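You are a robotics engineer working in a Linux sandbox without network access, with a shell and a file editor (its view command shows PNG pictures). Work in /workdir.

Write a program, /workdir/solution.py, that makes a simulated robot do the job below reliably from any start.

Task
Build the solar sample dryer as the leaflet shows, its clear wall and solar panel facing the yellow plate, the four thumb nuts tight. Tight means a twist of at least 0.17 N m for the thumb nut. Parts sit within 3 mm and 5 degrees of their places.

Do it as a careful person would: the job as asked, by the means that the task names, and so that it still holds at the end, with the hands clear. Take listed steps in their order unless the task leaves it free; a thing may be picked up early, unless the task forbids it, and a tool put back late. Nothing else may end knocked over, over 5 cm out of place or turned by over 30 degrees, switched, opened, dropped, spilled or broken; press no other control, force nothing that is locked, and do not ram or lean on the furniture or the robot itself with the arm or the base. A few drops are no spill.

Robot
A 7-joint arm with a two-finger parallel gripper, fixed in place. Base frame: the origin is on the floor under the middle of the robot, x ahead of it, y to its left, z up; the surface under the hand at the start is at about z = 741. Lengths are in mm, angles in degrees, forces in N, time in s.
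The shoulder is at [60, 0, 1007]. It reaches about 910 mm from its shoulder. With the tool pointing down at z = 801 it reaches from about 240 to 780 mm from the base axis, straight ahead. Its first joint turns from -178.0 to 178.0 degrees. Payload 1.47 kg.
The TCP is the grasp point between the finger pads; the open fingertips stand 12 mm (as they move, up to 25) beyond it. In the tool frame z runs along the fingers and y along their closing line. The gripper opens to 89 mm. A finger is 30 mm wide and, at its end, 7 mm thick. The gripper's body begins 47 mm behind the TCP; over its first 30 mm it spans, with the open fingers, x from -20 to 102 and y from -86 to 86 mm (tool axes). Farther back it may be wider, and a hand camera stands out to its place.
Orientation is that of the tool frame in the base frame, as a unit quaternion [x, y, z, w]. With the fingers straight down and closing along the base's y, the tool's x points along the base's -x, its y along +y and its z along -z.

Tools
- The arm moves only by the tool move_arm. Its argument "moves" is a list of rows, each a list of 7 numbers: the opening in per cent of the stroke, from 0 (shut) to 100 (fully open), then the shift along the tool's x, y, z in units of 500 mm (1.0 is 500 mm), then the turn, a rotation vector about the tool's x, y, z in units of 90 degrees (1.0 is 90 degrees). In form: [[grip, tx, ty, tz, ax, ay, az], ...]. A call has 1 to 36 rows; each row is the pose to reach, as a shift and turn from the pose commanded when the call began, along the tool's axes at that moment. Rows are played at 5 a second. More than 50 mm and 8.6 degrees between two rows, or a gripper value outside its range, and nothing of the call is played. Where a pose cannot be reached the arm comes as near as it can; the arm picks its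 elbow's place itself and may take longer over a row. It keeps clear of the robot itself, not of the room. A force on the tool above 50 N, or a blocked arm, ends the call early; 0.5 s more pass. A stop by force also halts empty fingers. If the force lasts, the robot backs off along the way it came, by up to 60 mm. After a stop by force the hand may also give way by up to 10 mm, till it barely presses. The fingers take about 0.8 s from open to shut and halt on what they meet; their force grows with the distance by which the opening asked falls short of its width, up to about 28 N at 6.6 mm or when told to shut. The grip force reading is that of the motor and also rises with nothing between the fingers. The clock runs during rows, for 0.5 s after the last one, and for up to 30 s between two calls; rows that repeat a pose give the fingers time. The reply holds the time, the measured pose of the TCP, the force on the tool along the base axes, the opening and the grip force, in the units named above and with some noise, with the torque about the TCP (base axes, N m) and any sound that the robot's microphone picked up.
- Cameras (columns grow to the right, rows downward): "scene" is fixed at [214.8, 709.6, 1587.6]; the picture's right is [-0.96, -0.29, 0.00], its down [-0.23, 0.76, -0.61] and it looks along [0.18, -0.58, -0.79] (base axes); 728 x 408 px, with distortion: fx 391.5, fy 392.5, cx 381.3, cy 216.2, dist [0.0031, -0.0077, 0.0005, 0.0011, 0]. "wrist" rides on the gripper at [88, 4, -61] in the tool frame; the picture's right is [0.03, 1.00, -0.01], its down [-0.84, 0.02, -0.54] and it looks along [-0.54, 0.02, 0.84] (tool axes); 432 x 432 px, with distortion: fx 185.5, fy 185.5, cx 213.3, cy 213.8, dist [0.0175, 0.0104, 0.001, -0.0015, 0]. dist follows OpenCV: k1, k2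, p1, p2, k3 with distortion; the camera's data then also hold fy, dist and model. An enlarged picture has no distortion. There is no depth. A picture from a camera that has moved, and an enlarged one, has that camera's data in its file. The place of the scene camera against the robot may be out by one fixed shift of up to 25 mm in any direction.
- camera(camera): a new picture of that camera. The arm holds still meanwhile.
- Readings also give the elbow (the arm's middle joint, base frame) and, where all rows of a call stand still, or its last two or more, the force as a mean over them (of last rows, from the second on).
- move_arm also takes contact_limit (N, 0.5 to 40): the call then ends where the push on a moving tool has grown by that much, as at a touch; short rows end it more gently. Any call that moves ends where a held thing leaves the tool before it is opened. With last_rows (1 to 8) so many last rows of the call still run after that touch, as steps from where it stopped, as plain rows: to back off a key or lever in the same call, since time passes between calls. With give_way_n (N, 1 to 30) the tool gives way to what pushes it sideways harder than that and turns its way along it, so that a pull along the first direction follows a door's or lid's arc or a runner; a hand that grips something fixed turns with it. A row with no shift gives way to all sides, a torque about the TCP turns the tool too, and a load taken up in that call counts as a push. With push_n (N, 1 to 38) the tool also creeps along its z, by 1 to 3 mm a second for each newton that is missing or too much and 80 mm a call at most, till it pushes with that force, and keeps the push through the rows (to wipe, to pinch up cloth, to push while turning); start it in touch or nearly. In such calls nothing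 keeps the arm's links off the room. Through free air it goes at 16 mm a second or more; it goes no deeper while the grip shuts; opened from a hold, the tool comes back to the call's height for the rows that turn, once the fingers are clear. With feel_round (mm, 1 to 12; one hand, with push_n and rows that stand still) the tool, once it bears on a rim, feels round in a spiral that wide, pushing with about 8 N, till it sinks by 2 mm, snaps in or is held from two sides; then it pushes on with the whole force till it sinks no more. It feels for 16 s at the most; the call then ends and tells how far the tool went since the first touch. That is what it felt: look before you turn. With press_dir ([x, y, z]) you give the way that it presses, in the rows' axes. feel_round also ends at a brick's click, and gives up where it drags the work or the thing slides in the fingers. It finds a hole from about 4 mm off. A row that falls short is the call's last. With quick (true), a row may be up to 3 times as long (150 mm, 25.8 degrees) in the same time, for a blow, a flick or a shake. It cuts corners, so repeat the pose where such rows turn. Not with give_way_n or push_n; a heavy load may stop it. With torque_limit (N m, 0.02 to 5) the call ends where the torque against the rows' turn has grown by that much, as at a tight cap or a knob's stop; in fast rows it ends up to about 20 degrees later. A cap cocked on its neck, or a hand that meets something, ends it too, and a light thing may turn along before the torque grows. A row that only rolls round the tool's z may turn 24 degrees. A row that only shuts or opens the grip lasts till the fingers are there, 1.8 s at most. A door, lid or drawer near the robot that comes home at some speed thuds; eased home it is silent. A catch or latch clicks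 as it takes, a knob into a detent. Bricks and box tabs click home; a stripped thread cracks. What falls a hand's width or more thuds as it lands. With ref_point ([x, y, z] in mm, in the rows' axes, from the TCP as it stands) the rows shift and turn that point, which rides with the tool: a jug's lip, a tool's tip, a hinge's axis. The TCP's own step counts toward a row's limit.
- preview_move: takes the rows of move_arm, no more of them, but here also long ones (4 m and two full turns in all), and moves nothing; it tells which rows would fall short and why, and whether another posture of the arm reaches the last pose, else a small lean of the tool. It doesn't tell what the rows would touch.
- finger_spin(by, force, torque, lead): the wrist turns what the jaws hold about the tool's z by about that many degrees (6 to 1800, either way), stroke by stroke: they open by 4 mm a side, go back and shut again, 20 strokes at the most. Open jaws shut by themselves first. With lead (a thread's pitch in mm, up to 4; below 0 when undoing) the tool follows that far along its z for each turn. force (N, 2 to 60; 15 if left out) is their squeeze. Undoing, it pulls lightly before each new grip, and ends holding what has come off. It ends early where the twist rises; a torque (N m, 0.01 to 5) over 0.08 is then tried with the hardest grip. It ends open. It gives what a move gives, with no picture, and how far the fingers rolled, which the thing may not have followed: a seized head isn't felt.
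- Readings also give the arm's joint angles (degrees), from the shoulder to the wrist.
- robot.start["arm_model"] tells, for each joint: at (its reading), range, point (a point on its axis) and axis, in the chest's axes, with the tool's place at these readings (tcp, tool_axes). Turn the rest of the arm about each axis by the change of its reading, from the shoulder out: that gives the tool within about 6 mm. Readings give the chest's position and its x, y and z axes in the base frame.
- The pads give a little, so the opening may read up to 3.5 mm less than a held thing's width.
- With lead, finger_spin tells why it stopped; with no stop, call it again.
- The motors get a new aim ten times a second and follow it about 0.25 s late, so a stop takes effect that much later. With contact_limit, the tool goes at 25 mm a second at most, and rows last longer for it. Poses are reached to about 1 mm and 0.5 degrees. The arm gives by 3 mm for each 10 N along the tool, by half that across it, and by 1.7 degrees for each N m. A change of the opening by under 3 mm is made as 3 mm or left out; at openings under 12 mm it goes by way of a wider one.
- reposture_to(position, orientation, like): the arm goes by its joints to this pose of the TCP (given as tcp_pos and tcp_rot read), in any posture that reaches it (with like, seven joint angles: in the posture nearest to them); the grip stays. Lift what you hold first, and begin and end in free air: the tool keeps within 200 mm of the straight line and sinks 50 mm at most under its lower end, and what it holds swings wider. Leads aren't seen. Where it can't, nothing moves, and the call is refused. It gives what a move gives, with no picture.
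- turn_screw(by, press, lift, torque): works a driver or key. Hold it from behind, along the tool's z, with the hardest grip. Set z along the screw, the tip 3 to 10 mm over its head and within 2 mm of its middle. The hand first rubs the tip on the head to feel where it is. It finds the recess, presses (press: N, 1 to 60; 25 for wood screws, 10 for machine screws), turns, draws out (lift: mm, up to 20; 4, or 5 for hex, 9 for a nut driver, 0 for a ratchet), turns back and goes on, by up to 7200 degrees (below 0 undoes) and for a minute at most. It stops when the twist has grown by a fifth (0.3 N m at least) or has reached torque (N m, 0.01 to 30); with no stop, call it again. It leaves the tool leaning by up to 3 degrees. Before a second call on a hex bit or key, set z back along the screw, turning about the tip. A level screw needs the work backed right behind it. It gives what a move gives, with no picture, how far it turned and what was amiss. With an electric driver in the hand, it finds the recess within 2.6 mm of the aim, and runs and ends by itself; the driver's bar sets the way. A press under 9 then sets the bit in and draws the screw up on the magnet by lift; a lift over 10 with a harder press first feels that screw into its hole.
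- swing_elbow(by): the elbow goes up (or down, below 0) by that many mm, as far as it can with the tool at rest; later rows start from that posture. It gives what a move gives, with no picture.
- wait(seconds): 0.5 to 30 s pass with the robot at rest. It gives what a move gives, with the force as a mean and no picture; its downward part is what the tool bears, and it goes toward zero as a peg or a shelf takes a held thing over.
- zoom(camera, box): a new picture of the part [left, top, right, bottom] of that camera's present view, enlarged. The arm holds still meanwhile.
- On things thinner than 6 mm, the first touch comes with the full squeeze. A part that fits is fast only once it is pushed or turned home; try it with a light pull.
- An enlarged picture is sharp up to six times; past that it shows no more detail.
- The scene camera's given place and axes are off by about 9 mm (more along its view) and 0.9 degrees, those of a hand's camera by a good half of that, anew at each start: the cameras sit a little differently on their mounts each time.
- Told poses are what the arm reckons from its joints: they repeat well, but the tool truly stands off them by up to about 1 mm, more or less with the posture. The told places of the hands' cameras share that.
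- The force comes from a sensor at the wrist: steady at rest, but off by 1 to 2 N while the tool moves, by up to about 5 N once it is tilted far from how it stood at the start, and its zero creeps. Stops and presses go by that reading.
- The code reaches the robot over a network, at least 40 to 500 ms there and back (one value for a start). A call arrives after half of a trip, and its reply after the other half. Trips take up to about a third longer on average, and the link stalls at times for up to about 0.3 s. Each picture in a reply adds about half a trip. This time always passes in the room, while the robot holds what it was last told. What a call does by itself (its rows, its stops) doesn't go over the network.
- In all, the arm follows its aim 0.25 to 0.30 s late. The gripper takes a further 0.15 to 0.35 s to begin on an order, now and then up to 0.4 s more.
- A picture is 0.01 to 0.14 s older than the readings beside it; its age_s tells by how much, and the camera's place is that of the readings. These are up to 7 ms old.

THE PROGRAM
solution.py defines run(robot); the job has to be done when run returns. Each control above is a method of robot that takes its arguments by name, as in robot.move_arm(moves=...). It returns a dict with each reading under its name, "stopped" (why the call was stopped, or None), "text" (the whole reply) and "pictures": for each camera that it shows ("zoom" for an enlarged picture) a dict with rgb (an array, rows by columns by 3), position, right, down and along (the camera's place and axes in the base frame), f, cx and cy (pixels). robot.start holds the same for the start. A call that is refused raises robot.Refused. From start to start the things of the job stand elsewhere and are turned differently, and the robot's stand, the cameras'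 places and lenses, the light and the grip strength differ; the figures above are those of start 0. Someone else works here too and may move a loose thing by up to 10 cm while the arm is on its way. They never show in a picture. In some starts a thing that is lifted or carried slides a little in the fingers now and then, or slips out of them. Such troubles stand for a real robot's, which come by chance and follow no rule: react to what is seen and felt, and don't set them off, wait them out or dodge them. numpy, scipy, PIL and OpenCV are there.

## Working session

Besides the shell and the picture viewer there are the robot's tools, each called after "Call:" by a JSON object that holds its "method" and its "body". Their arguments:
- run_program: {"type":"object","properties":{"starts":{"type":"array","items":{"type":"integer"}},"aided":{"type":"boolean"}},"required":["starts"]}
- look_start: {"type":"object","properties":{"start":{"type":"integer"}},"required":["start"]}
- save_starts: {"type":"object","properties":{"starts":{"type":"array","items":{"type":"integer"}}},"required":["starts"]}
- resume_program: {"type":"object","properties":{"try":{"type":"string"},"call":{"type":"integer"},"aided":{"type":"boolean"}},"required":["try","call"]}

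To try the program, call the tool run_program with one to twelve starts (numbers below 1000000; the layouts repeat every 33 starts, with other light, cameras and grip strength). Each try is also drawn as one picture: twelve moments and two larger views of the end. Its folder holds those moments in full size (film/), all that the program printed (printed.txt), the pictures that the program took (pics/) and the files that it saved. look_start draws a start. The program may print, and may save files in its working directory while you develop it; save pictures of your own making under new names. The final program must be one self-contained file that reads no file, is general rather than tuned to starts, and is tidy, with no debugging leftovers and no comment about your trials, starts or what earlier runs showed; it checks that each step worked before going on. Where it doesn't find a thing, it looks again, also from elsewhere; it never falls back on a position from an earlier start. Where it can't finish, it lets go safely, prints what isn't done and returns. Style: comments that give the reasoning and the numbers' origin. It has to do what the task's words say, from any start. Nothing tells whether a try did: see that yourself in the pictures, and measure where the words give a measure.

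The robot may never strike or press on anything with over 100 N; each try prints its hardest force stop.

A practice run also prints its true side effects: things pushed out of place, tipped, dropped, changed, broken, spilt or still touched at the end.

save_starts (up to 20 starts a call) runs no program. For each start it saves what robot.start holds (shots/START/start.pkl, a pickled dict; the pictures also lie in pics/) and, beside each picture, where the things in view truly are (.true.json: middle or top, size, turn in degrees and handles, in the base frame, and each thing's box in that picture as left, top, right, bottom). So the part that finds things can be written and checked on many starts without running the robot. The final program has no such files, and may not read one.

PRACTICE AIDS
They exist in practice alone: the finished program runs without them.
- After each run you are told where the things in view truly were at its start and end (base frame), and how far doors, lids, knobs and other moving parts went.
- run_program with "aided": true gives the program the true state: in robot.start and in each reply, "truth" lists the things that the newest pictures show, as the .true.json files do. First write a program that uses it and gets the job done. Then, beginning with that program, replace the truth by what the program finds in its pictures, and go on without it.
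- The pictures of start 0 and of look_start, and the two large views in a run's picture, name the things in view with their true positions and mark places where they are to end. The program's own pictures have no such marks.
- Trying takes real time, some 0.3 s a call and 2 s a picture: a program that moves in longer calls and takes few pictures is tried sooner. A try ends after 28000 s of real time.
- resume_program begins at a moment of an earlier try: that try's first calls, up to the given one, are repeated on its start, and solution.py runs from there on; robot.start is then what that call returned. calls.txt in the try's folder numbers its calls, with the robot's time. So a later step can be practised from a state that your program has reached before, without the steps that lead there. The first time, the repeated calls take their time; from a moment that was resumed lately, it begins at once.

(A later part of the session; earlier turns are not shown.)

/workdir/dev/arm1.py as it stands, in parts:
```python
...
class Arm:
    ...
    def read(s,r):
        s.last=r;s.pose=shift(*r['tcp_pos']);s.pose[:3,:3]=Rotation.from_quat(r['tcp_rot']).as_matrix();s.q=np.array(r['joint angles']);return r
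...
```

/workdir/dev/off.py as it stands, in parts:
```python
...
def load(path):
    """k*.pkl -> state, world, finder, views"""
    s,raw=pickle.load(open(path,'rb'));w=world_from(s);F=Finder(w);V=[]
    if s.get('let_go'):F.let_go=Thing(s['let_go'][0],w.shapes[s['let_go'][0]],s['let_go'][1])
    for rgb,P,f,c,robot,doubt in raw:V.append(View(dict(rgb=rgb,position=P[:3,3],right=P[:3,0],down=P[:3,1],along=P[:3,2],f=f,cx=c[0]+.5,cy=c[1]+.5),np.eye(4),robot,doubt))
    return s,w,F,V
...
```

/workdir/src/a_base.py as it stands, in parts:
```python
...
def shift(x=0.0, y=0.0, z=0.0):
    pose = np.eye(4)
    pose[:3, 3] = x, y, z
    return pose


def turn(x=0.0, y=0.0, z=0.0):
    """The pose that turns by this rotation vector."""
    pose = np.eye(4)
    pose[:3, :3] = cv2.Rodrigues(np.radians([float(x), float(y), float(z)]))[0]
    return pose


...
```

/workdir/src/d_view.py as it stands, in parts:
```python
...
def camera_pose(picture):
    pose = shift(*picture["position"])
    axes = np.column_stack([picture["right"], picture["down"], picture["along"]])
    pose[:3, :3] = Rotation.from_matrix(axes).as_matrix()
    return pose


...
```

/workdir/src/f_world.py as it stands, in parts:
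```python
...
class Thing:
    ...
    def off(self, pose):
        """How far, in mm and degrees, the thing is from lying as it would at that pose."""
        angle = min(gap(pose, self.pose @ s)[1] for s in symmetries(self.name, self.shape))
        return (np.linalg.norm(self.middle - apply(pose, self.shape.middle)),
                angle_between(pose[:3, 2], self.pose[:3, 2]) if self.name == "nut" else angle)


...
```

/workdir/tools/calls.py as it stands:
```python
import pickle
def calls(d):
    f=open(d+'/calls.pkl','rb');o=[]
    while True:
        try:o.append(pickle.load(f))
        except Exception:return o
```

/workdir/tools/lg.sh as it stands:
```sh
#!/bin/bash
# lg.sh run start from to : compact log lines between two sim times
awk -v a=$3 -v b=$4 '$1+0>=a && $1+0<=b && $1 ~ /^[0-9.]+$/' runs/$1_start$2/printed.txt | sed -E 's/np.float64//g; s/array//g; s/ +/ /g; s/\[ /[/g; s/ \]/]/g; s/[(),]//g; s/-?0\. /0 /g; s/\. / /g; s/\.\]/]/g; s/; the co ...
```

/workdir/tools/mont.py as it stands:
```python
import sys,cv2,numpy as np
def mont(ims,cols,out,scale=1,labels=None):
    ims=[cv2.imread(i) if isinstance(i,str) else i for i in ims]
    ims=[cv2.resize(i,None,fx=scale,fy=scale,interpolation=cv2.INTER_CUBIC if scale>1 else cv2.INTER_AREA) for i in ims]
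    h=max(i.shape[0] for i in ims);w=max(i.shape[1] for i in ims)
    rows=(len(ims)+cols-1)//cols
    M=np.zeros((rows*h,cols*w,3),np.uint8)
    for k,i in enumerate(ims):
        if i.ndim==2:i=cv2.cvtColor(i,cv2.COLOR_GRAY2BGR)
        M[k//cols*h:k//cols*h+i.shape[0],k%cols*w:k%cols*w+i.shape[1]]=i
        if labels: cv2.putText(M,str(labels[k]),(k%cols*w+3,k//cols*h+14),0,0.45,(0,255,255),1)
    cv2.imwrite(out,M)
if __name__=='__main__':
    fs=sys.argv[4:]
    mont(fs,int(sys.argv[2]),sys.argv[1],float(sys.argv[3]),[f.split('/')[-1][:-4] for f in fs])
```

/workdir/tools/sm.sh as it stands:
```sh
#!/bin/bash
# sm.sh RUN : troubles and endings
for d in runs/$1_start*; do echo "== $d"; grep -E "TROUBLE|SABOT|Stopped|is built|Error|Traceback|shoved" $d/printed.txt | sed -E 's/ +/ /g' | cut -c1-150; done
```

```bash
cd /workdir && tools/lg.sh 026 37 970 1420 200; echo; tools/lg.sh 026 45 962 1240 200
```

```text
 970.4 host [0 0.1 -0.1 0] [0.63 0.9]
 970.4 align [-0.09 -0.21 -0.47] 0.69
 970.4 placed [0.67 1.91 0.58 74.07]
 970.4 nut down [0.34 0.04]
 970.4 STEP nut
 970.4 plan nut [0 0 0.2 [60 355 778 0 0 -4] 21 0 0.1 [64 521 894 0 0 0]]
 976.9 look nut [-0.4 0 0 0 0 -0] [0.92]
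 978.9 look nut [-0.1 0.1 0.4 0 0 0] [0.75 0.49]
 984.1 width 21.1 22.79 [0.12 0.1 0.35]
 987.9 SABOTAGE nut 41 55
 990.6 TROUBLE the nut slipped out
 999.6 reposture [43 -13.6 27 124.2 8.1 52.1 -5.9]
1004.3 keep 4 round
1004.3 found nut [[274 412 756] 0 [0.82 5.59]]
1004.3 plan nut [0 2 0.8 [63 462 780 -5 9 -150] 15 2 0.1 [64 525 895 0 -10 0]]
1022.6 look nut [0.3 -0.4 -0.3 0 0 0] [0.89]
1025.2 look nut [-0.3 0 0.1 0 0 0] [0.73 0.73]
1030.2 width 22.4 22.79 [-0.17 0.07 0.38]
1038.8 host [-0.5 -4.4 -0.3 0] [0.3 1.02]
1041.1 hold [-0.3 0.1 0.7 0 -0.6 -0] 0.63 0.62
1041.1 pin [-0.22 0.13 0.01 -0.1 -0.15 -0] 0.3
1044.7 down [-0.3 -0.6 4.5 -0.1 0.1 0.1] [0 0.1 0.9]
1048.8 down [0 0.4 4.5 -0.1 0.1 0.1] [0.1 0.3 1.1]
1048.8 host [-0.2 0.5 -0.1 -0] [0.44 1.01]
1051.1 hold [-0.3 0 0.3 0 -0.4 -0] 0.57 0.56
1055.5 down [-0.2 0 4.4 0.2 -0.1 0.1] [0.1 0.1 0.8]
1059.6 down [-0.1 -0.1 4.4 0.2 -0.1 0.1] [-0.1 0.3 0.9]
1062.2 host [0.2 0.4 0.1 0] [0.35 1.05]
1064.5 hold [0 0 0 0 0 0] 0.62 0.62
1064.5 pin [-0.03 -0.83 0.02 -0.46 -0.34 0] 0.31
1068.3 down [-0.1 -0.1 4.4 0.1 -0.1 0.1] [0 0.2 0.8]
1072.3 down [0.4 0.2 4.4 0.1 -0.1 0.1] [0.1 0.3 1.2]
1072.3 host [-0.5 0.8 0.2 -0] [0.51 1.02]
1074.6 hold [-0.2 0 0.1 0 -0.2 -0] 0.57 0.57
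1079.0 down [-0.5 0 4.2 0.3 -0.2 0.1] [0 0.1 0.8]
1083.1 down [-0.4 -0.1 4.2 0.3 -0.2 0.1] [0.2 0.2 0.7]
1085.7 host [0.6 0.1 0 0] [0.35 1.04]
1088.0 hold [0.2 0 -0.2 0 0.1 0] 0.61 0.61
1088.0 pin [-0.06 -1.27 0.01 -0.67 -0.41 -0] 0.23
1091.8 down [-0.4 -0.5 4.3 -0.3 0.1 0.1] [0.2 0.3 1.1]
1095.8 down [0.2 0.3 4.2 -0.2 0.1 0.1] [-0.1 0.1 1.6]
1095.8 host [0.2 -1 -0.2 -0] [0.29 1.01]
1098.2 hold [0 0 0.1 0 -1.1 -0] 0.59 0.59
1102.6 down [-0.5 0.2 4.1 0.2 -0.1 0] [0.1 0.1 0.8]
1106.7 down [-0.9 -0.4 4.4 0.2 -0.1 0] [0.1 0.1 0.6]
1109.3 host [0 1.2 0.1 0] [0.27 1.05]
1111.6 hold [0.1 0 -0.1 0 0.1 0] 0.62 0.62
1111.6 pin [-0.77 1.3 -0.02 0.61 0.4 0] 0.38
1115.8 down [-0.2 -0.4 -0.1 0 -0.1 0] [0.1 0.2 0.9]
1115.8 host [-1.2 -1.2 -0.1 0.1] [0.6 0.97]
1118.2 hold [0.3 0 0.3 0 -0.8 -0] 0.6 0.6
1124.6 host [0.4 0.4 0.3 -0] [0.51 0.98]
1124.6 placed [0.52 2 0.45 52.22]
1124.6 sits nut [-0.5 3.1 0 1 0.2 150] 3.16 0.76
1124.6 TROUBLE the nut does not sit right
1127.3 reposture [87 19.1 -27.1 96.3 8.5 74.9 -5.6]
1140.2 keep 5 round
1140.2 sits nut [0.1 0.2 0 0.8 -0.1 149.9] 0.2 0.56
1211.2 spin None 1060.0 [-0.04 0.05 0] []
1270.9 spin None 890.0 [-0.04 0.05 0] []
1305.4 spin the twist at the wrist rose to the torque asked for 246.0 [-0.03 0.02 0] []
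1310.0 host [-0.4 -3.4 0.1 -0] [0.35 0.93]
1310.0 placed [0.56 1.94 0.48 52.97]
1310.0 nut down [3.42 0.07]
1310.0 TROUBLE a nut is tight but not down on the roof
1312.6 reposture [36.1 11.2 29.7 108 -5.9 61.3 1.9]
1325.1 keep 6 round
1325.1 sits nut [0.3 0.2 0 0.1 0.1 -0.1] 0.33 0.12
1401.9 spin the twist at the wrist rose to the torque asked for 522.0 [-0.04 -0.02 0.01] []
1406.2 host [-1.1 -4 -0.3 -0.1] [0.45 0.94]
1406.2 placed [0.56 1.93 0.48 51.99]
1406.2 nut down [4.18 0.09]
1406.2 TROUBLE a nut is tight but not down on the roof
1419.0 keep 7 round
1419.0 sits nut [0.3 0.1 0 0.1 0.1 -0] 0.3 0.12

 962.8 host [0.5 -0.2 -0.3 -0.3] [0.53 0.98]
 962.8 align [0.46 -0.13 0.24] 0.58
 962.8 placed [0.8 2 0.69 108.69]
 962.8 nut down [0.49 0.11]
 962.8 STEP nut
 962.8 plan nut [0 0 0.2 [8 603 763 0 0 39] 16 0 0.1 [4 510 879 0 0 10]]
 970.6 look nut [-0.5 -0.1 0.1 0 0 -0] [0.89]
 973.4 look nut [0 -0.1 0.1 0 0 0] [0.84 0.87]
 978.5 width 22.4 22.97 [0.29 -0.11 0.49]
 982.9 host [-0.2 0.5 0.1 0.1] [0.42 1.15]
 985.5 hold [0.1 0 -0.2 0 -0.3 -0] 0.72 0.72
 985.5 pin [0.71 -0.31 0.01 -0.14 0.12 -0] 0.44
 990.2 down [0.1 0 -0.1 0.1 0.1 -0.6] [-0.1 0.7 0.1]
 990.2 host [0.1 -0.2 -0.1 0.1] [0.46 0.95]
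 992.8 hold [0.1 0 0 0 0.1 -0] 0.72 0.72
 999.9 host [0.3 -0.1 0 0] [0.41 0.89]
 999.9 align [1.12 1.19 -0.07] 0.69
 999.9 placed [0.6 2 0.53 73.32]
 999.9 sits nut [0.5 -0.1 0 -0.1 -0.2 -150.3] 0.53 0.17
1067.8 spin None 1060.0 [-0.03 -0.01 0] []
1137.6 spin the twist at the wrist rose to the torque asked for 863.0 [0.02 0.03 0] []
1141.9 host [-2.2 -2.4 0.1 0.2] [0.3 0.88]
1141.9 placed [0.47 2 0.41 46.32]
1141.9 nut down [3.01 0.12]
1141.9 TROUBLE a nut is tight but not down on the roof
1158.0 keep 5 round
1158.0 sits nut [0.7 -0.1 0 0.1 0.1 -0.1] 0.76 0.18
1180.0 spin the twist at the wrist rose to the torque asked for 10.0 [0 0.02 0.01] []
1184.4 host [-3.4 -3.3 -0.1 0.3] [0.37 0.93]
1184.4 placed [0.48 2 0.42 48.46]
1184.4 nut down [5.61 0.13]
1184.4 TROUBLE a nut is tight but not down on the roof
1192.1 reposture [25 -0.9 -30.5 110.2 -0.2 62.7 -0.1]
1201.8 keep 6 round
1201.8 sits nut [0.8 0 0 0.1 0.2 -0] 0.82 0.2
1224.2 spin the twist at the wrist rose to the torque asked for 10.0 [-0.02 -0.01 0.01] []
1228.6 host [-3.5 -3.1 0 0.3] [0.33 0.93]
1228.6 placed [0.48 2 0.42 48.19]
1228.6 nut down [5.61 0.13]
1228.6 TROUBLE a nut is tight but not down on the roof
```

```bash
cd /workdir && ls runs/026_start45 | head -100; cat dev/final_err.py; cat dev/off.py
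```

```text
calls.txt
checkpoints.pkl
d001_pick_post.jpg
d002_over_post.jpg
d003_over_post.jpg
d004_sits_post.jpg
d005_sits_post.jpg
d006_pick_post.jpg
d007_round.jpg
d008_round.jpg
d009_pick_post.jpg
d010_over_post.jpg
d011_over_post.jpg
d012_sits_post.jpg
d013_sits_post.jpg
d014_pick_post.jpg
d015_over_post.jpg
d016_over_post.jpg
d017_sits_post.jpg
d018_sits_post.jpg
d019_pick_post.jpg
d020_over_post.jpg
d021_over_post.jpg
d022_sits_post.jpg
d023_sits_post.jpg
d024_pick_black_wall.jpg
d025_over_black_wall.jpg
d026_over_black_wall.jpg
d027_sits_black_wall.jpg
d028_sits_black_wall.jpg
d029_pick_louvred_wall.jpg
d030_over_louvred_wall.jpg
d031_over_louvred_wall.jpg
d032_sits_louvred_wall.jpg
d033_sits_louvred_wall.jpg
d034_pick_louvred_wall.jpg
d035_over_louvred_wall.jpg
d036_over_louvred_wall.jpg
d037_sits_louvred_wall.jpg
d038_sits_louvred_wall.jpg
d039_pick_screen.jpg
d040_over_screen.jpg
d041_over_screen.jpg
d042_sits_screen.jpg
d043_sits_screen.jpg
d044_pick_screen.jpg
d045_over_screen.jpg
d046_over_screen.jpg
d047_sits_screen.jpg
d048_sits_screen.jpg
d049_pick_clear_wall.jpg
d050_over_clear_wall.jpg
d051_over_clear_wall.jpg
d052_sits_clear_wall.jpg
d053_sits_clear_wall.jpg
d054_pick_roof.jpg
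d055_over_roof.jpg
d056_over_roof.jpg
d057_sits_roof.jpg
d058_sits_roof.jpg
d059_pick_nut.jpg
d060_host_gone.jpg
d061_host_gone.jpg
d062_over_nut.jpg
d063_over_nut.jpg
d064_round.jpg
d065_round.jpg
d066_pick_nut.jpg
d067_round.jpg
d068_round.jpg
d069_pick_nut.jpg
d070_over_nut.jpg
d071_over_nut.jpg
d072_pin.jpg
d073_pin.jpg
d074_over_nut.jpg
d075_over_nut.jpg
d076_sits_nut.jpg
d077_sits_nut.jpg
d078_sits_nut.jpg
d079_sits_nut.jpg
d080_pick_nut.jpg
d081_over_nut.jpg
d082_over_nut.jpg
d083_pin.jpg
d084_pin.jpg
d085_over_nut.jpg
d086_over_nut.jpg
d087_sits_nut.jpg
d088_sits_nut.jpg
d089_sits_nut.jpg
d090_sits_nut.jpg
d091_round.jpg
d092_round.jpg
d093_sits_nut.jpg
d094_sits_nut.jpg
d095_round.jpg
d096_round.jpg
d097_sits_nut.jpg
d098_sits_nut.jpg
"""final_err.py RUN: true seat errors (base axes, mm) from the last checkpoint's truth (aided runs)."""
exec(open('dev/off.py').read())
for d in sorted(glob.glob(f'runs/{sys.argv[1]}_start*')):
    s=pickle.load(open(d+'/checkpoints.pkl','rb'))[-1];T=s['truth'];b=[t for t in T if t['name']=='dryer base'][-1];sc=b['size'][0]/210
    B=shift(*b['centre'][:2],b['foot_top_z'][0])@turn(z=b['yaw']);S=make_shapes(sc);o=[]
    for n,p,_ in STEPS:
        m=apply(scaled(raised(p,-THREAD*(n=='nut')),sc),S[n].middle);c=[(apply(inv(B),t['centre'])-m,t) for t in T if NAMES.get(t['name'],t['name'])==n]
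        if c:
            e,t=min(c,key=lambda e:np.linalg.norm(e[0]))
            if np.linalg.norm(e)<10 and (np.linalg.norm(e)>1.5 or n in('panel','mast')):o.append('%s%s t%.1f y%.1f'%(n,e.round(1),t['tilt'],wrap(t['yaw']-b['yaw'],90)))
    print(d[5:],'%.3f %.3f'%(sc,s['scale']),*o)
import glob,sys,pickle,time
sys.path.insert(0,'tools')
from mont import mont
from calls import calls
exec(compile(''.join(open(f).read() for f in sorted(glob.glob('src/*.py'))+['dev/debug.py']),'all','exec'))
NAMES={'grooved post':'post','drying screen':'screen','dryer roof':'roof','dryer fan':'fan','square mast':'mast','solar panel':'panel','thumb nut':'nut','dryer base':'base'}
def load(path):
    """k*.pkl -> state, world, finder, views"""
    s,raw=pickle.load(open(path,'rb'));w=world_from(s);F=Finder(w);V=[]
    if s.get('let_go'):F.let_go=Thing(s['let_go'][0],w.shapes[s['let_go'][0]],s['let_go'][1])
    for rgb,P,f,c,robot,doubt in raw:V.append(View(dict(rgb=rgb,position=P[:3,3],right=P[:3,0],down=P[:3,1],along=P[:3,2],f=f,cx=c[0]+.5,cy=c[1]+.5),np.eye(4),robot,doubt))
    return s,w,F,V
import json
def view_of(d,call,s,camera='wrist',width=None):
    """The View of a run's zoom call, with the calibration of state s."""
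    p=json.load(open(f'{d}/pics/{call:03d}_zoom.json'));p['rgb']=cv2.imread(f'{d}/pics/{call:03d}_zoom.png')[...,::-1].copy()
    camera='wrist' if p['rgb'].shape[0]==p['rgb'].shape[1] else 'scene';robot=[]
    if width is not None and camera=='wrist': robot=placed(camera_pose(p)@inv(s['mount']),hand_boxes(width,s['mount']@s['corr']['wrist']))
    v=View(p,s['corr'][camera],robot,0.15 if camera=='wrist' else 0.7);v.camera=camera;v.tool=camera_pose(p)@inv(s['mount']);return v
def zooms(d):
    N=sorted(int(p.split('/')[-1].split('_')[0]) for p in glob.glob(d+'/pics/*_zoom.json'))
    return list(zip(N,[float(l.split()[1]) for l in open(d+'/calls.txt') if 'zoom' in l]))
```

```bash
cd /workdir && python tools/mont.py v/a.png 2 1 runs/026_start45/d093_sits_nut.jpg runs/026_start45/d094_sits_nut.jpg; cat dev/x_host.py; cat dev/debug.py
```

```text
exec(open('dev/off.py').read())
def case(d,t,width):
    C=pickle.load(open(d+'/checkpoints.pkl','rb'));Z=zooms(d);s=[c for c in C if c['time']<t-1][-1]
    N=[n for n,t_ in Z if t_>=t][:2];return s,world_from(s),[view_of(d,n,s,width=width) for n in N]
import os;os.makedirs('v/h',exist_ok=True)
for d,t,width in (('runs/025_start43',631.8,48),('runs/025_start17',564.9,24),('runs/025_start17',570.9,24)):
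    s,w,V=case(d,t,width);b=w.dryer;P=b.pose
    if width==48:
        r=w.named('roof')[0];r.pose=raised(P@scaled(shift(z=EAVES),w.scale),17*w.scale+25)
    for reach in (0,4):
        b.pose=P;a=w.refit(b,V,reach,2);print(d,t,reach,to_twist(inv(P)@b.pose),np.array(a),[round(w.agreement(b,[v]).match,2) for v in V])
    b.pose=P;w.refit(b,V);os.chdir('v/h');show('x',V,[b]+w.named('roof'));os.chdir('../..')
np.set_printoptions(precision=2, suppress=True, linewidth=200)
import pickle, time as _time
_S = {'n': 0, 'job': None, 'truth': []}
def log(*a):
    j = _S['job']
    print('%6.1f' % (j.arm.reply['time'] if j else 0), *[round(float(x), 2) if isinstance(x, (float, np.floating)) else x for x in a])
def note_truth(r):
    for t in r.get('truth', []):
        _S['truth'] = [u for u in _S['truth'] if u['name'] != t['name'] or np.linalg.norm(np.subtract(u['centre'], t['centre'])) > 15] + [t]
def show(tag, views, items):
    for v in views:
        im = cv2.resize(v.rgb[..., ::-1], None, fx=2, fy=2, interpolation=cv2.INTER_CUBIC)
        im = (255 * (im / 255) ** .75).astype(np.uint8)
        for k, t in enumerate(items):
            oth = [b for u in items if u is not t for b in u.boxes]
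            for p in v.edges(t.shape, t.pose, oth)[1]:
                cv2.circle(im, tuple(np.rint(((p + .5) * 2 - .5) * 16).astype(int)), 14, [(0, 0, 255), (0, 255, 0), (255, 0, 255)][k % 3], -1, cv2.LINE_AA, 4)
        _S['n'] += 1
        cv2.imwrite('d%03d_%s.jpg' % (_S['n'], tag.replace(' ', '_')), im)
class Recorder:
    """Counts the calls."""
    def __init__(s, robot):
        s.robot, s.start, s.Refused = robot, robot.start, robot.Refused
        if 'resume' in _S:
            s.start = {**s.start, 'pictures': {k: {**v, 'rgb': np.zeros(v['shape'])} for k, v in pickle.loads(_S['resume'])['lenses'].items()}}
            if 'tcp_pos' not in s.start: s.start = {**robot.wait(seconds=.5), 'pictures': s.start['pictures']}
    def __getattr__(s, name):
        def call(**kw):
            _S['calls'] = _S.get('calls', 0) + 1
            return getattr(s.robot, name)(**kw)
        return call
def state_of(j):
    w = j.world; g = j.finder.let_go
    return dict(scale=w.scale, bench=w.bench, things=[(t.name, t.pose) for t in w.things], corr=copy.deepcopy(j.cameras.correction), mount=j.cameras.mount,
                done=sum(KIT.values()) - sum(w.wanted.values()), eyes=list(j.eyes), aim=j.arm.aim, opening=j.arm.opening, call=_S.get('calls', 0), truth=_S['truth'],
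                suspect=j.suspect, let_go=g and (g.name, g.pose), time=j.arm.reply['time'], ground=j.planner and j.planner.ground,
                lenses={k: {**{q: v[q] for q in ('position', 'right', 'down', 'along', 'f', 'cx', 'cy')}, 'shape': v['rgb'].shape} for k, v in j.cameras.lenses.items()})
def world_from(s, w=None):
    w = w or World(); w.set_sizes(s['scale'], s['bench']); w.things = [Thing(n, w.shapes[n], p) for n, p in s['things']]
    w.rear = w.dryer.pose[:3, 1] if w.named('base') else None
    for n, p, _ in STEPS[:s['done']]:
        w.things.append(Thing(n, w.shapes[n], p)); w.join(w.things[-1], scaled(raised(p, -THREAD * (n == 'nut')), w.scale))
    return w
def keep(tag, j, views):
    _S['k'] = _S.get('k', 0) + 1; log('keep', _S['k'], tag)
    pickle.dump((state_of(j), [(v.rgb, v.pose, v.f, v.centre, v.robot, v.doubt) for v in views]), open('k%02d_%s.pkl' % (_S['k'], tag), 'wb'))
def checkpoint(j):
    _S.setdefault('cp', []).append(state_of(j)); pickle.dump(_S['cp'], open('checkpoints.pkl', 'wb'))
    if _S.get('calls', 0) - _S.get('calls0', 0) > _S.get('max_calls', 1200) or _S.get('troubles', 0) > _S.get('max_troubles', 8) or len(STEPS) - len(j.to_do) >= _S.get('last', 99):
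        raise Hopeless('DEV CAP')
def troubled(t):
    log('TROUBLE', t); _S['troubles'] = _S.get('troubles', 0) + ('slipped' not in str(t))
def sabotage(j, path):
    """Lets go of the part on purpose, somewhere on the way, once in each of the listed steps."""
    k = len(STEPS) - len(j.to_do)
    if j.held and _S.get('moves') and k == int(j.world.scale * 1e6) % 18:
        _S['moves'] = 0; a = j.world.scale * 1e5; j.world.dryer.pose = shift(60 * np.cos(a), 60 * np.sin(a)) @ j.world.dryer.pose; log('SABOTAGE base belief moved')
    if j.held and k in _S.get('drops', []):
        _S['drops'].remove(k); rng = np.random.default_rng(int(j.world.scale * 1e6) + k + _S.get('seed', 0))
        if rng.random() > _S.get('p', 1): return
        path = [j.arm.aim] + path; path = [p for a, b in zip(path, path[1:]) if gap(a, b)[0] > 1 for p in straight(a, b, 5)]
        n = rng.integers(len(path)); j.move(path[:n][::-6][::-1]); log('SABOTAGE', j.held.name, n, len(path))
        j.arm.set_opening(min(STROKE, j.held_width + 10)); j.arm.rest(); j.move = j.move
        part = j.part_with(); j.world.things.remove(part)
        raise Trouble(f"the {part.name} slipped out", part.middle)
def resume(j):
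    if 'resume' in _S:
        s = pickle.loads(_S['resume']); w = world_from(s, j.world); c = j.cameras
        c.correction, c.mount, c.mounts = s['corr'], s['mount'], [s['mount']] * 40
        j.eyes, j.suspect, j.to_do, j.arm.aim, j.arm.opening = s['eyes'], s['suspect'], j.to_do[s['done']:], s['aim'], s['opening']
        if s['let_go']: j.finder.let_go = Thing(s['let_go'][0], w.shapes[s['let_go'][0]], s['let_go'][1])
        j.planner = Planner(w, c); j.planner.ground = s['ground']; j.build = j.follow_leaflet; _S['calls'] = _S['calls0'] = s['call']
```

View /workdir/v/a.png

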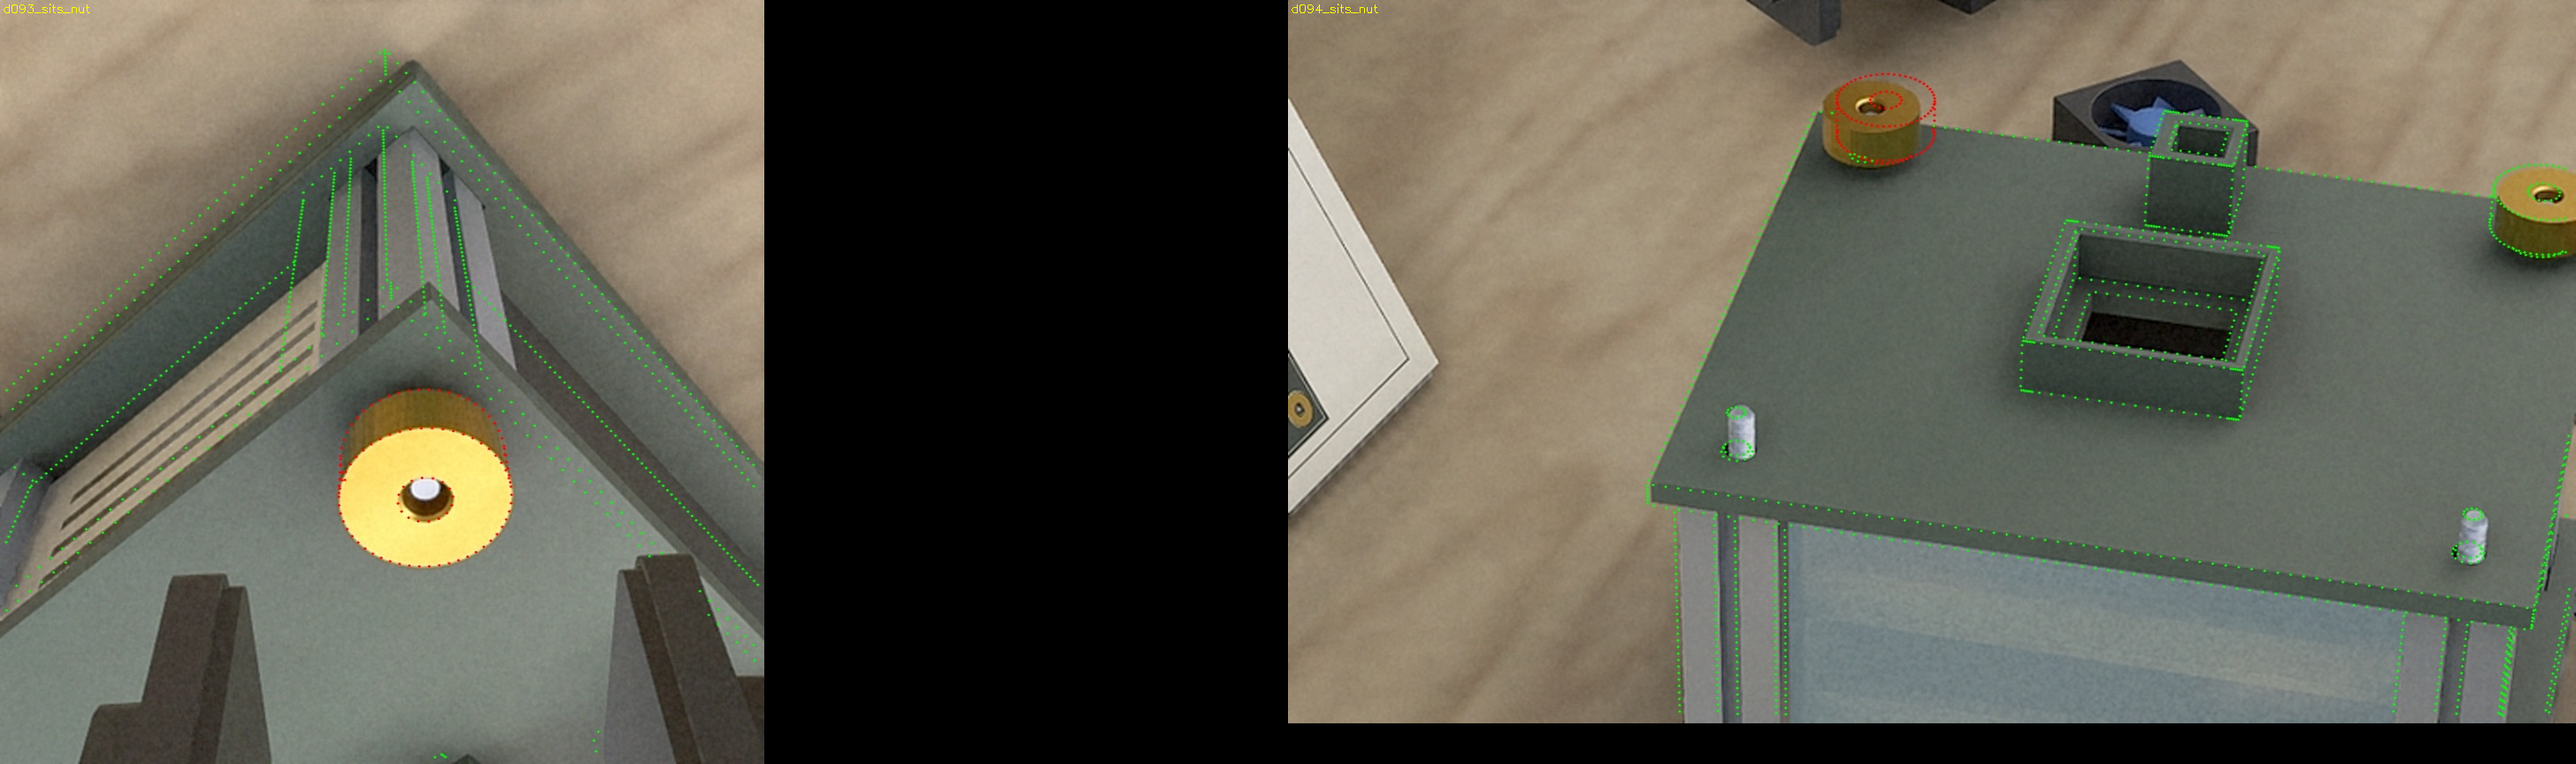

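```bash
cd /workdir && cat src/e_arm.py && cat > dev/x_drift.py <<'E'
exec(open('dev/off.py').read())
d=sys.argv[1];C=pickle.load(open(d+'/checkpoints.pkl','rb'))
c0=None
for s in C:
    b=[t for t in s['truth'] if t['name']=='dryer base']
    P=[p for n,p in s['things'] if n=='base']
    if not b or not P or 'scene' not in s['eyes']:continue
    b=b[-1];B=shift(*b['centre'][:2],b['foot_top_z'][0])@turn(z=b['yaw'])
    cam=camera_pose(s['lenses']['scene'])@s['corr']['scene']
    if c0 is None:c0=cam
    print('%7.1f'%s['time'],s['done'],'true',B[:3,3].round(1),round(b['yaw'],1),'belief-true',(P[0][:3,3]-B[:3,3]).round(1),'cam drift',(cam[:3,3]-c0[:3,3]).round(1),np.round(np.linalg.svd(s['corr']['scene'][:3,:3])[1],5).tolist(),np.round(np.linalg.svd(P[0][:3,:3])[1],5).tolist())
E
python dev/x_drift.py runs/026_start45 | head -40
```

```text
# ---------------------------------------------------------------------------------------------
# Moving the arm and taking pictures
# ---------------------------------------------------------------------------------------------

ROW_UNITS = np.array([500, 500, 500, 90, 90, 90])


def straight(start, goal, step=40.0):
    """Poses along a straight line, a row apart, without the start."""
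    six = to_twist(inv(start) @ goal)
    count = int(max(np.linalg.norm(six[:3]) / step, np.linalg.norm(six[3:]) / 7.5)) + 1
    return [start @ from_twist(six * k / count) for k in range(1, count + 1)]


def round_robot(start, goal):
    """Poses along a way that sweeps round the robot, a row apart, without the start."""
    a, b = to_polar(start), to_polar(goal)
    probes = [from_polar(a + (b - a) * k / 8) for k in range(9)]
    count = int(8 * np.max(np.array([gap(p, q) for p, q in zip(probes, probes[1:])]) / [42, 7])) + 1
    return [from_polar(a + (b - a) * k / count) for k in range(1, count + 1)]


def eased(pose, height):
    """The pose lifted to that height, and drawn in or out as far as the arm's reach demands."""
    if height <= pose[2, 3]:
        return pose
    outward = unit((pose[:3, 3] - SHOULDER) * [1, 1, 0])
    shifts = np.outer(sorted(ticks(240, 3), key=abs), outward) + (height - pose[2, 3]) * UP
    poses = from_twists(shifts, 0 * shifts) @ pose
    return poses[(strain(poses) < max(1.0, strain(pose) + 0.02)).argmax()]


def withdrawn(pose, distance):
    """A tool pose moved upward in the plane of its pads, so that they slide along a part."""
    closing = pose[:3, 1]
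    return shift(*distance * unit(UP - closing * closing[2])) @ pose


def sidestep(pose, distance):
    """A tool pose moved along its closing line, to the side where the arm reaches more easily."""
    easy = at_bearing(bearing_of(pose[:3, 3])[0], 520, pose[2, 3])
    return shift(*distance * np.sign(dot(pose[:3, 1], easy - pose[:3, 3])) * unit(pose[:3, 1] * [1, 1, 0])) @ pose


def circling(radius):
    """Points once round a circle, and its middle."""
    return [(radius * np.cos(a), radius * np.sin(a)) for a in np.radians(range(0, 361, 45))] + [(0, 0)]


class Arm:
    """Rows count from the commanded pose, which no reading gives, so it is tracked as `aim`."""

    def __init__(self, robot):
        self.robot = robot
        self.note(robot.start)
        self.aim, self.opening = self.pose, STROKE

    def note(self, reply):
        self.reply = reply
        self.pose = shift(*reply["tcp_pos"])
        self.pose[:3, :3] = Rotation.from_quat(reply["tcp_rot"]).as_matrix()
        self.joints, self.elbow = np.array(reply["joint angles"]), np.array(reply["elbow"])
        self.force = np.array(reply.get("mean force") or reply["contact_force"])
        self.torque, self.width = np.array(reply["ft_torque"]), reply["gripper_width"]
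        return reply

    def short_of(self, goal):
        distance, angle = gap(goal, self.pose)
        return distance > 8 or angle > 3

    def play(self, poses, **options):
        """Plays poses as rows, and tells whether the hand got to the last one."""
        if "quick" not in options:
            poses = [p for a, b in zip([self.aim] + poses, poses) for p in straight(a, b, 48)]
        for first in range(0, len(poses), 20):  # keeps a call's turn well under half a turn
            part = poses[first:first + 20]
            rows = [[100 * self.opening / STROKE, *to_twist(inv(self.aim) @ p) / ROW_UNITS] for p in part]
            reply = self.note(self.robot.move_arm(moves=np.array(rows).tolist(), **options))
            if not reply["stopped"] and self.short_of(part[-1]):  # the arm may still be catching up
                self.note(self.robot.wait(seconds=1))
            if reply["stopped"] or self.short_of(part[-1]):
                if "as much as was asked" not in (reply["stopped"] or ""): log("stopped", reply["stopped"], np.round(gap(part[-1], self.pose), 1), self.force, "" if reply["stopped"] else reply["text"])  #DBG
                # The command is left as far along the rows as the hand got.
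                way = [p for a, b in zip([self.aim] + part, part) if gap(a, self.pose)[0] < 60
                       for p in [a] + straight(a, b, 0.3)]
                self.aim = min(way, key=lambda p: sum(gap(p, self.pose)), default=self.pose)
                if sum(gap(self.aim, self.pose)) > 3:
                    self.aim = self.pose
                return False
            self.aim = part[-1]
        return True

    def line(self, goal, step=40.0, **options):
        return self.play(straight(self.aim, goal, step), **options)

    def rest(self, rows=2):
        self.play([self.aim] * rows)

    def set_opening(self, opening):
        self.opening = float(np.clip(opening, 0, STROKE))
        self.rest(3)

    def reposture(self, goal):
        """Goes to the pose with the elbow up, the posture that posture() reckons with."""
        self.note(self.robot.reposture_to(
            position=goal[:3, 3].tolist(), like=posture(goal)[0].tolist(),
            orientation=Rotation.from_matrix(goal[:3, :3]).as_quat().tolist()))
        self.aim = goal if gap(goal, self.pose)[0] < 2 else self.pose

    def link_boxes(self):
        """Generous boxes round the links, to tell what they hide from the scene camera."""
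        flange = apply(self.pose, [0, 0, -WRIST_BEHIND])
        boxes = []
        for a, b in ((SHOULDER - 300 * UP, SHOULDER), (SHOULDER, self.elbow), (self.elbow, flange)):
            frame = shift(*a) @ turn(*unit(np.cross(UP, b - a)) * angle_between(UP, b - a))
            boxes.append(box(130, 130, (-60, np.linalg.norm(b - a) + 50), frame))
        return boxes


class Cameras:
    def __init__(self, robot, arm):
        self.robot, self.arm = robot, arm
        self.lenses = robot.start["pictures"]
        self.mounts = [inv(arm.pose) @ camera_pose(self.lenses["wrist"])]
        self.mount = self.mounts[0]
        self.correction = {"wrist": np.eye(4), "scene": np.eye(4)}

    def hand(self, opening):
        return hand_boxes(opening, self.mount @ self.correction["wrist"])

    def view(self, camera, points, margin=0.0):
        """An enlarged picture that holds the points, and `margin` mm round them, as far as it can."""
        lens, arm = self.lenses[camera], self.arm
        pose = arm.pose @ self.mount if camera == "wrist" else camera_pose(lens)
        local = apply(inv(pose @ self.correction[camera]), np.atleast_2d(points))
        depth, size = np.maximum(local[:, 2:], 20), np.array(lens["rgb"].shape[1::-1])
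        low = np.clip([lens["cx"], lens["cy"]] + lens["f"] * ((local[:, :2] - margin) / depth).min(0), 0, size)
        high = np.clip([lens["cx"], lens["cy"]] + lens["f"] * ((local[:, :2] + margin) / depth).max(0), 0, size)
        half = size / 2 * np.clip(((high - low) / size).max(), 1 / 6, 0.99)  # sharp up to six times
        middle = np.clip((low + high) / 2, half + 0.1, size - half - 0.1)
        reply = self.robot.zoom(camera=camera, box=np.r_[middle - half, middle + half].tolist())
        note_truth(reply)  #DBG
        picture, tool = reply["pictures"]["zoom"], arm.pose
        if camera == "wrist":
            # The camera's pose is told with more digits than the tool's; rounding averages out.
            self.mounts.append(inv(arm.pose) @ camera_pose(picture))
            first = self.mounts[0]
            self.mount = first @ from_twist(np.mean([to_twist(inv(first) @ m) for m in self.mounts[:40]], 0))
            tool = arm.pose = camera_pose(picture) @ inv(self.mount)
        robot = placed(tool, self.hand(arm.width)) + (arm.link_boxes() if camera == "scene" else [])
        # The scene camera sees the hand's true place, which is up to a millimetre off the told one.
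        return View(picture, self.correction[camera], robot, 0.15 if camera == "wrist" else 0.7)
  173.4 0 true [471.  56. 734.] -157.0 belief-true [ 0.9 -0.1 -0.1] cam drift [0. 0. 0.] [1.0, 1.0, 1.0] [1.0, 1.0, 1.0]
  181.8 0 true [471.  56. 734.] -157.0 belief-true [ 0.9 -0.1 -0.1] cam drift [0. 0. 0.] [1.0, 1.0, 1.0] [1.0, 1.0, 1.0]
  225.3 1 true [471.  56. 734.] -157.0 belief-true [ 1.  -0.1 -0.1] cam drift [ 0.1 -0.1 -0.1] [1.0, 1.0, 1.0] [1.0, 1.0, 1.0]
  244.2 1 true [471.  56. 734.] -157.0 belief-true [ 1.  -0.1 -0.1] cam drift [ 0.1 -0.1 -0.1] [1.0, 1.0, 1.0] [1.0, 1.0, 1.0]
  307.2 2 true [471.  56. 734.] -157.0 belief-true [0.7 0.2 0.1] cam drift [ 0.1 -0.1 -0.1] [1.0, 1.0, 1.0] [1.0, 1.0, 1.0]
  343.6 3 true [471.  56. 734.] -157.0 belief-true [ 1.1 -0.2 -0. ] cam drift [ 0.1 -0.1 -0.1] [1.0, 1.0, 1.0] [1.0, 1.0, 1.0]
  386.1 4 true [471.  56. 734.] -157.0 belief-true [0.7 0.3 0. ] cam drift [ 0.1 -0.1 -0.1] [1.0, 1.0, 1.0] [1.0, 1.0, 1.0]
  425.7 5 true [471.  56. 734.] -157.0 belief-true [0.9 0.  0.1] cam drift [ 0.5 -0.8 -0.7] [1.0, 1.0, 1.0] [1.0, 1.0, 1.0]
  466.1 6 true [471.  56. 734.] -157.0 belief-true [ 0.6 -0.2 -0.2] cam drift [ 0.4 -0.9 -0.8] [1.0, 1.0, 1.0] [1.0, 1.0, 1.0]
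  509.6 7 true [471.  56. 734.] -157.0 belief-true [ 0.6  0.1 -0.5] cam drift [ 0.3 -0.9 -1. ] [1.0, 0.99999, 0.99999] [1.0, 1.0, 1.0]
  552.6 8 true [471.  56. 734.] -157.0 belief-true [ 0.9 -0.4  0.1] cam drift [ 0.5 -1.  -0.9] [1.0, 0.99997, 0.99996] [1.0, 1.0, 1.0]
  590.6 9 true [471.  56. 734.] -157.0 belief-true [ 1.1 -0.5  0.3] cam drift [ 0.5 -1.1 -0.7] [1.0, 0.99991, 0.99989] [1.0, 1.0, 1.0]
  628.8 10 true [471.  56. 734.] -157.0 belief-true [ 0.8 -0.1  0.2] cam drift [ 0.5 -0.9 -0.7] [1.0, 0.99974, 0.99966] [1.0, 1.0, 1.0]
  663.4 11 true [471.  56. 734.] -157.0 belief-true [ 1.  -0.4 -0. ] cam drift [ 0.5 -0.9 -0.7] [1.0, 0.99974, 0.99966] [1.0, 1.0, 1.0]
  703.3 11 true [471.  56. 734.] -157.0 belief-true [61.8  5.3 -0.1] cam drift [ 0.5 -0.9 -0.7] [1.0, 0.99974, 0.99966] [1.0, 1.0, 1.0]
  759.4 11 true [471.  56. 734.] -157.0 belief-true [ 1.2  0.1 -0.2] cam drift [ 0.5 -0.9 -0.7] [1.0, 0.99974, 0.99966] [1.0, 1.0, 1.0]
  962.8 12 true [471.  56. 734.] -157.0 belief-true [ 0.6  0.3 -0.3] cam drift [ 0.1 -0.8 -0.9] [1.00003, 0.99768, 0.99696] [1.0, 1.0, 1.0]
 1145.0 12 true [471.  57. 734.] -157.0 belief-true [ 1.6  2.1 -0.2] cam drift [-0.4 -1.4 -0.9] [1.00008, 0.99307, 0.99091] [1.0, 1.0, 1.0]
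 1187.6 12 true [471.  57. 734.] -157.0 belief-true [ 2.8  3.9 -0.1] cam drift [-0.4 -1.4 -0.9] [1.00008, 0.99307, 0.99091] [1.0, 1.0, 1.0]
 1231.7 12 true [471.  57. 734.] -157.0 belief-true [ 2.8  3.7 -0.1] cam drift [-0.4 -1.4 -0.9] [1.00008, 0.99307, 0.99091] [1.0, 1.0, 1.0]
 1271.3 12 true [471.  57. 734.] -157.0 belief-true [ 2.8  3.8 -0.1] cam drift [-0.4 -1.4 -0.9] [1.00008, 0.99307, 0.99091] [1.0, 1.0, 1.0]
 1312.2 12 true [471.  57. 734.] -157.0 belief-true [ 2.5  3.7 -0.1] cam drift [-0.4 -1.4 -0.9] [1.00008, 0.99307, 0.99091] [1.0, 1.0, 1.0]
 1352.9 12 true [471.  57. 734.] -157.0 belief-true [ 3.   3.6 -0.1] cam drift [-0.4 -1.4 -0.9] [1.00008, 0.99307, 0.99091] [1.0, 1.0, 1.0]
 1392.9 12 true [471.  57. 734.] -157.0 belief-true [ 3.   3.8 -0.1] cam drift [-0.4 -1.4 -0.9] [1.00008, 0.99307, 0.99091] [1.0, 1.0, 1.0]
 1433.1 12 true [471.  57. 734.] -157.0 belief-true [ 2.5  3.6 -0.1] cam drift [-0.4 -1.4 -0.9] [1.00008, 0.99307, 0.99091] [1.0, 1.0, 1.0]
 1472.4 12 true [471.  57. 734.] -157.0 belief-true [ 2.9  3.7 -0.1] cam drift [-0.4 -1.4 -0.9] [1.00008, 0.99307, 0.99091] [1.0, 1.0, 1.0]
 1516.7 12 true [471.  57. 734.] -157.0 belief-true [2.1 3.6 0. ] cam drift [-0.4 -1.4 -0.9] [1.00008, 0.99307, 0.99091] [1.0, 1.0, 1.0]
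 1557.0 12 true [471.  57. 734.] -157.0 belief-true [ 2.9  3.4 -0.1] cam drift [-0.4 -1.4 -0.9] [1.00008, 0.99307, 0.99091] [1.0, 1.0, 1.0]
```

```bash
cd /workdir; cat src/a_base.py; grep -n "linalg.inv" src/*; tools/sm.sh 026 | grep -v "slipped out" | awk '{k=$0; sub(/^ ?[0-9.]+ /,"",k); if (k!=p) print; p=k}' | head -150
```

```text
"""Builds the solar sample dryer."""
import copy
import itertools
from collections import namedtuple
from contextlib import suppress
from functools import cached_property

import cv2
import numpy as np
from scipy.optimize import least_squares
from scipy.spatial.transform import Rotation

UP = np.array([0.0, 0.0, 1.0])


# ---------------------------------------------------------------------------------------------
# Poses: 4 x 4 matrices, lengths in mm, angles in degrees
# ---------------------------------------------------------------------------------------------

def shift(x=0.0, y=0.0, z=0.0):
    pose = np.eye(4)
    pose[:3, 3] = x, y, z
    return pose


def turn(x=0.0, y=0.0, z=0.0):
    """The pose that turns by this rotation vector."""
    pose = np.eye(4)
    pose[:3, :3] = cv2.Rodrigues(np.radians([float(x), float(y), float(z)]))[0]
    return pose


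def inv(pose):
    out = np.eye(4)
    out[:3, :3] = pose[:3, :3].T
    out[:3, 3] = -pose[:3, :3].T @ pose[:3, 3]
    return out


def apply(pose, points):
    return np.asarray(points, float) @ pose[:3, :3].T + pose[:3, 3]


def to_twist(pose):
    """Shift and rotation vector of a pose, as six numbers."""
    return np.r_[pose[:3, 3], Rotation.from_matrix(pose[:3, :3]).as_rotvec(degrees=True)]


def from_twist(six):
    return shift(*six[:3]) @ turn(*six[3:6])


def from_twists(shifts, turns):
    """Many poses at once."""
    poses = np.tile(np.eye(4), (len(turns), 1, 1))
    poses[:, :3, 3] = shifts
    if len(turns):
        poses[:, :3, :3] = Rotation.from_rotvec(turns, degrees=True).as_matrix()
    return poses


def gap(a, b):
    """Distance and angle between two poses."""
    six = to_twist(inv(a) @ b)
    return np.linalg.norm(six[:3]), np.linalg.norm(six[3:])


def raised(pose, height):
    return shift(z=height) @ pose


def scaled(pose, scale):
    return shift(*pose[:3, 3] * (scale - 1)) @ pose


def unit(v):
    v = np.asarray(v, float)
    return v / (np.linalg.norm(v, axis=-1, keepdims=True) + 1e-12)


def heading(v):
    return np.degrees(np.arctan2(v[1], v[0]))


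def dot(a, b):
    return (a * b).sum(-1)


def angle_between(a, b):
    return np.degrees(np.arccos(np.clip(dot(unit(a), unit(b)), -1, 1)))


def turn_onto(a, b):
    """The least turn that takes direction a to direction b."""
    axis = np.cross(a, b)
    if np.linalg.norm(axis) < 1e-9:
        axis = np.cross(a, np.eye(3)[np.abs(a).argmin()])
    return turn(*unit(axis) * angle_between(a, b))


def about(point, motion):
    """The motion, with that point as its pivot."""
    return shift(*point) @ motion @ shift(*-np.asarray(point, float))


def wrap(angle, period=360.0):
    return (angle + period / 2) % period - period / 2


def pointing_down(point, yaw, lean=0.0):
    """A tool pose with the camera on the side `yaw`; `lean` swings the fingers to that side."""
    return shift(*point) @ turn(z=yaw) @ turn(x=180) @ turn(y=lean)


class Trouble(Exception):
    """A step did not work out. `where` is a place that is worth a fresh look."""

    def __init__(self, what, where=None):
        super().__init__(what)
        self.where = where


class Hopeless(Exception):
    """The job can't be finished."""


src/d_view.py:127:        edges = shape.edges_from(apply(np.linalg.inv(pose), self.eye))
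== runs/026_start33
 217.3 SABOTAGE post 23 65
 371.8 SABOTAGE base belief moved
 379.7 TROUBLE the base is not where it was
1256.5 TROUBLE the nut does not go in
2251.2 TROUBLE the nut does not sit right
2568.3 SABOTAGE mast 58 118
The dryer is built and its four nuts are tight.
== runs/026_start35
 261.5 SABOTAGE base belief moved
 264.3 TROUBLE the base is not where it was
 525.8 SABOTAGE louvred wall 52 82
 583.5 shoved louvred wall [0.5 0.6 0.3] None
 734.4 TROUBLE the fingers met something
1397.9 TROUBLE the nut does not sit right
1579.3 SABOTAGE nut 10 78
1789.2 TROUBLE a nut is tight but not down on the roof
2030.0 TROUBLE a nut did not come tight
2424.6 TROUBLE the nut does not show where it was let go
2558.2 TROUBLE the nut is not where it was seen
2604.7 TROUBLE the base is not where it was
2832.3 TROUBLE a nut is tight but not down on the roof
3170.2 TROUBLE the fan lies askew in the fingers
Stopped, as row 14 steps farther than a row can; nothing moved. Not done: fan, mast, panel.
== runs/026_start36
 243.5 SABOTAGE post 22 41
 631.4 SABOTAGE base belief moved
 636.4 TROUBLE the base is not where it was
 767.1 TROUBLE the screen is not where it was seen
1496.4 TROUBLE a nut is tight but not down on the roof
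2345.4 TROUBLE the panel does not sit right
The dryer is built and its four nuts are tight.
== runs/026_start37
 514.5 SABOTAGE clear wall 37 94
 639.3 TROUBLE the fingers met something
 987.9 SABOTAGE nut 41 55
1124.6 TROUBLE the nut does not sit right
1310.0 TROUBLE a nut is tight but not down on the roof
Stopped, as DEV CAP. Not done: nut, nut, nut, fan, mast, panel.
== runs/026_start39
 318.4 SABOTAGE base belief moved
 320.5 SABOTAGE post 28 41
 430.9 SABOTAGE post 58 82
 743.4 SABOTAGE clear wall 29 100
1362.0 SABOTAGE nut 46 55
1436.9 TROUBLE the nut does not sit right
1972.8 SABOTAGE fan 31 145
2261.7 TROUBLE the mast does not go in
2541.2 TROUBLE the arm did not get where it was sent
2748.2 TROUBLE the mast does not sit right
2958.2 TROUBLE the panel does not go in
3011.1 TROUBLE the panel is not where it was seen
3268.3 TROUBLE the panel does not go in
3756.6 TROUBLE the arm did not get where it was sent
Stopped, as DEV CAP. Not done: panel.
== runs/026_start40
 479.2 SABOTAGE base belief moved
 481.9 SABOTAGE screen 52 105
1003.9 TROUBLE the nut does not sit right
1352.5 TROUBLE a nut is tight but not down on the roof
1583.5 TROUBLE the nut does not go in
2343.4 TROUBLE the base is not where it was
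2562.5 TROUBLE the nut does not go in
2609.1 TROUBLE the fingers met something
2805.5 TROUBLE the nut does not go in
2973.9 TROUBLE the nut lies askew in the fingers
Stopped, as row 17 steps farther than a row can; nothing moved. Not done: nut, nut, fan, mast, panel.
== runs/026_start42
 754.7 SABOTAGE base belief moved
 759.2 TROUBLE the base is not where it was
1253.5 TROUBLE the nut is not where it was seen
1457.4 TROUBLE a nut is tight but not down on the roof
Stopped, as DEV CAP. Not done: nut, nut, fan, mast, panel.
== runs/026_start44
Stopped, as the post was not found. Not done: post, post, black wall, louvred wall, louvred wall, screen, screen, clear wall, roof, nut, nut, nut, nut
== runs/026_start45
 240.1 SABOTAGE post 10 53
 679.4 SABOTAGE base belief moved
 684.0 TROUBLE the base is not where it was
 757.3 TROUBLE the fingers met something
1141.9 TROUBLE a nut is tight but not down on the roof
Stopped, as DEV CAP. Not done: nut, nut, nut, fan, mast, panel.
== runs/026_start47
 457.5 SABOTAGE louvred wall 5 103
1071.8 TROUBLE the nut does not go in
1815.5 TROUBLE the nut does not sit right
1995.9 TROUBLE a nut is tight but not down on the roof
2104.9 TROUBLE the nut does not sit right
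2177.0 TROUBLE the nut does not show where it was let go
2205.8 TROUBLE the nut is not where it was seen
2447.4 TROUBLE the base is not where it was
Stopped, as DEV CAP. Not done: nut, nut, fan, mast, panel.
== runs/026_start50
 463.6 SABOTAGE base belief moved
 467.3 TROUBLE the base is not where it was
 891.5 TROUBLE the nut is not where it was seen
1133.3 SABOTAGE nut 17 47
1812.3 shoved panel [ 0.4 -0.6 0.3] None
2018.4 TROUBLE the panel is not where it was seen
The dryer is built and its four nuts are tight.
== runs/026_start52
 461.0 SABOTAGE louvred wall 8 106
 679.3 TROUBLE the roof is not where it was seen
 973.8 SABOTAGE base belief moved
 978.0 TROUBLE the base is not where it was
1594.7 TROUBLE a nut is tight but not down on the roof
1967.0 TROUBLE the fan does not go in
3063.3 TROUBLE the mast does not go in
3122.0 TROUBLE the fingers met something
3317.2 TROUBLE the mast does not go in
3346.7 TROUBLE the arm did not get where it was sent
Stopped, as DEV CAP. Not done: mast, panel.
```

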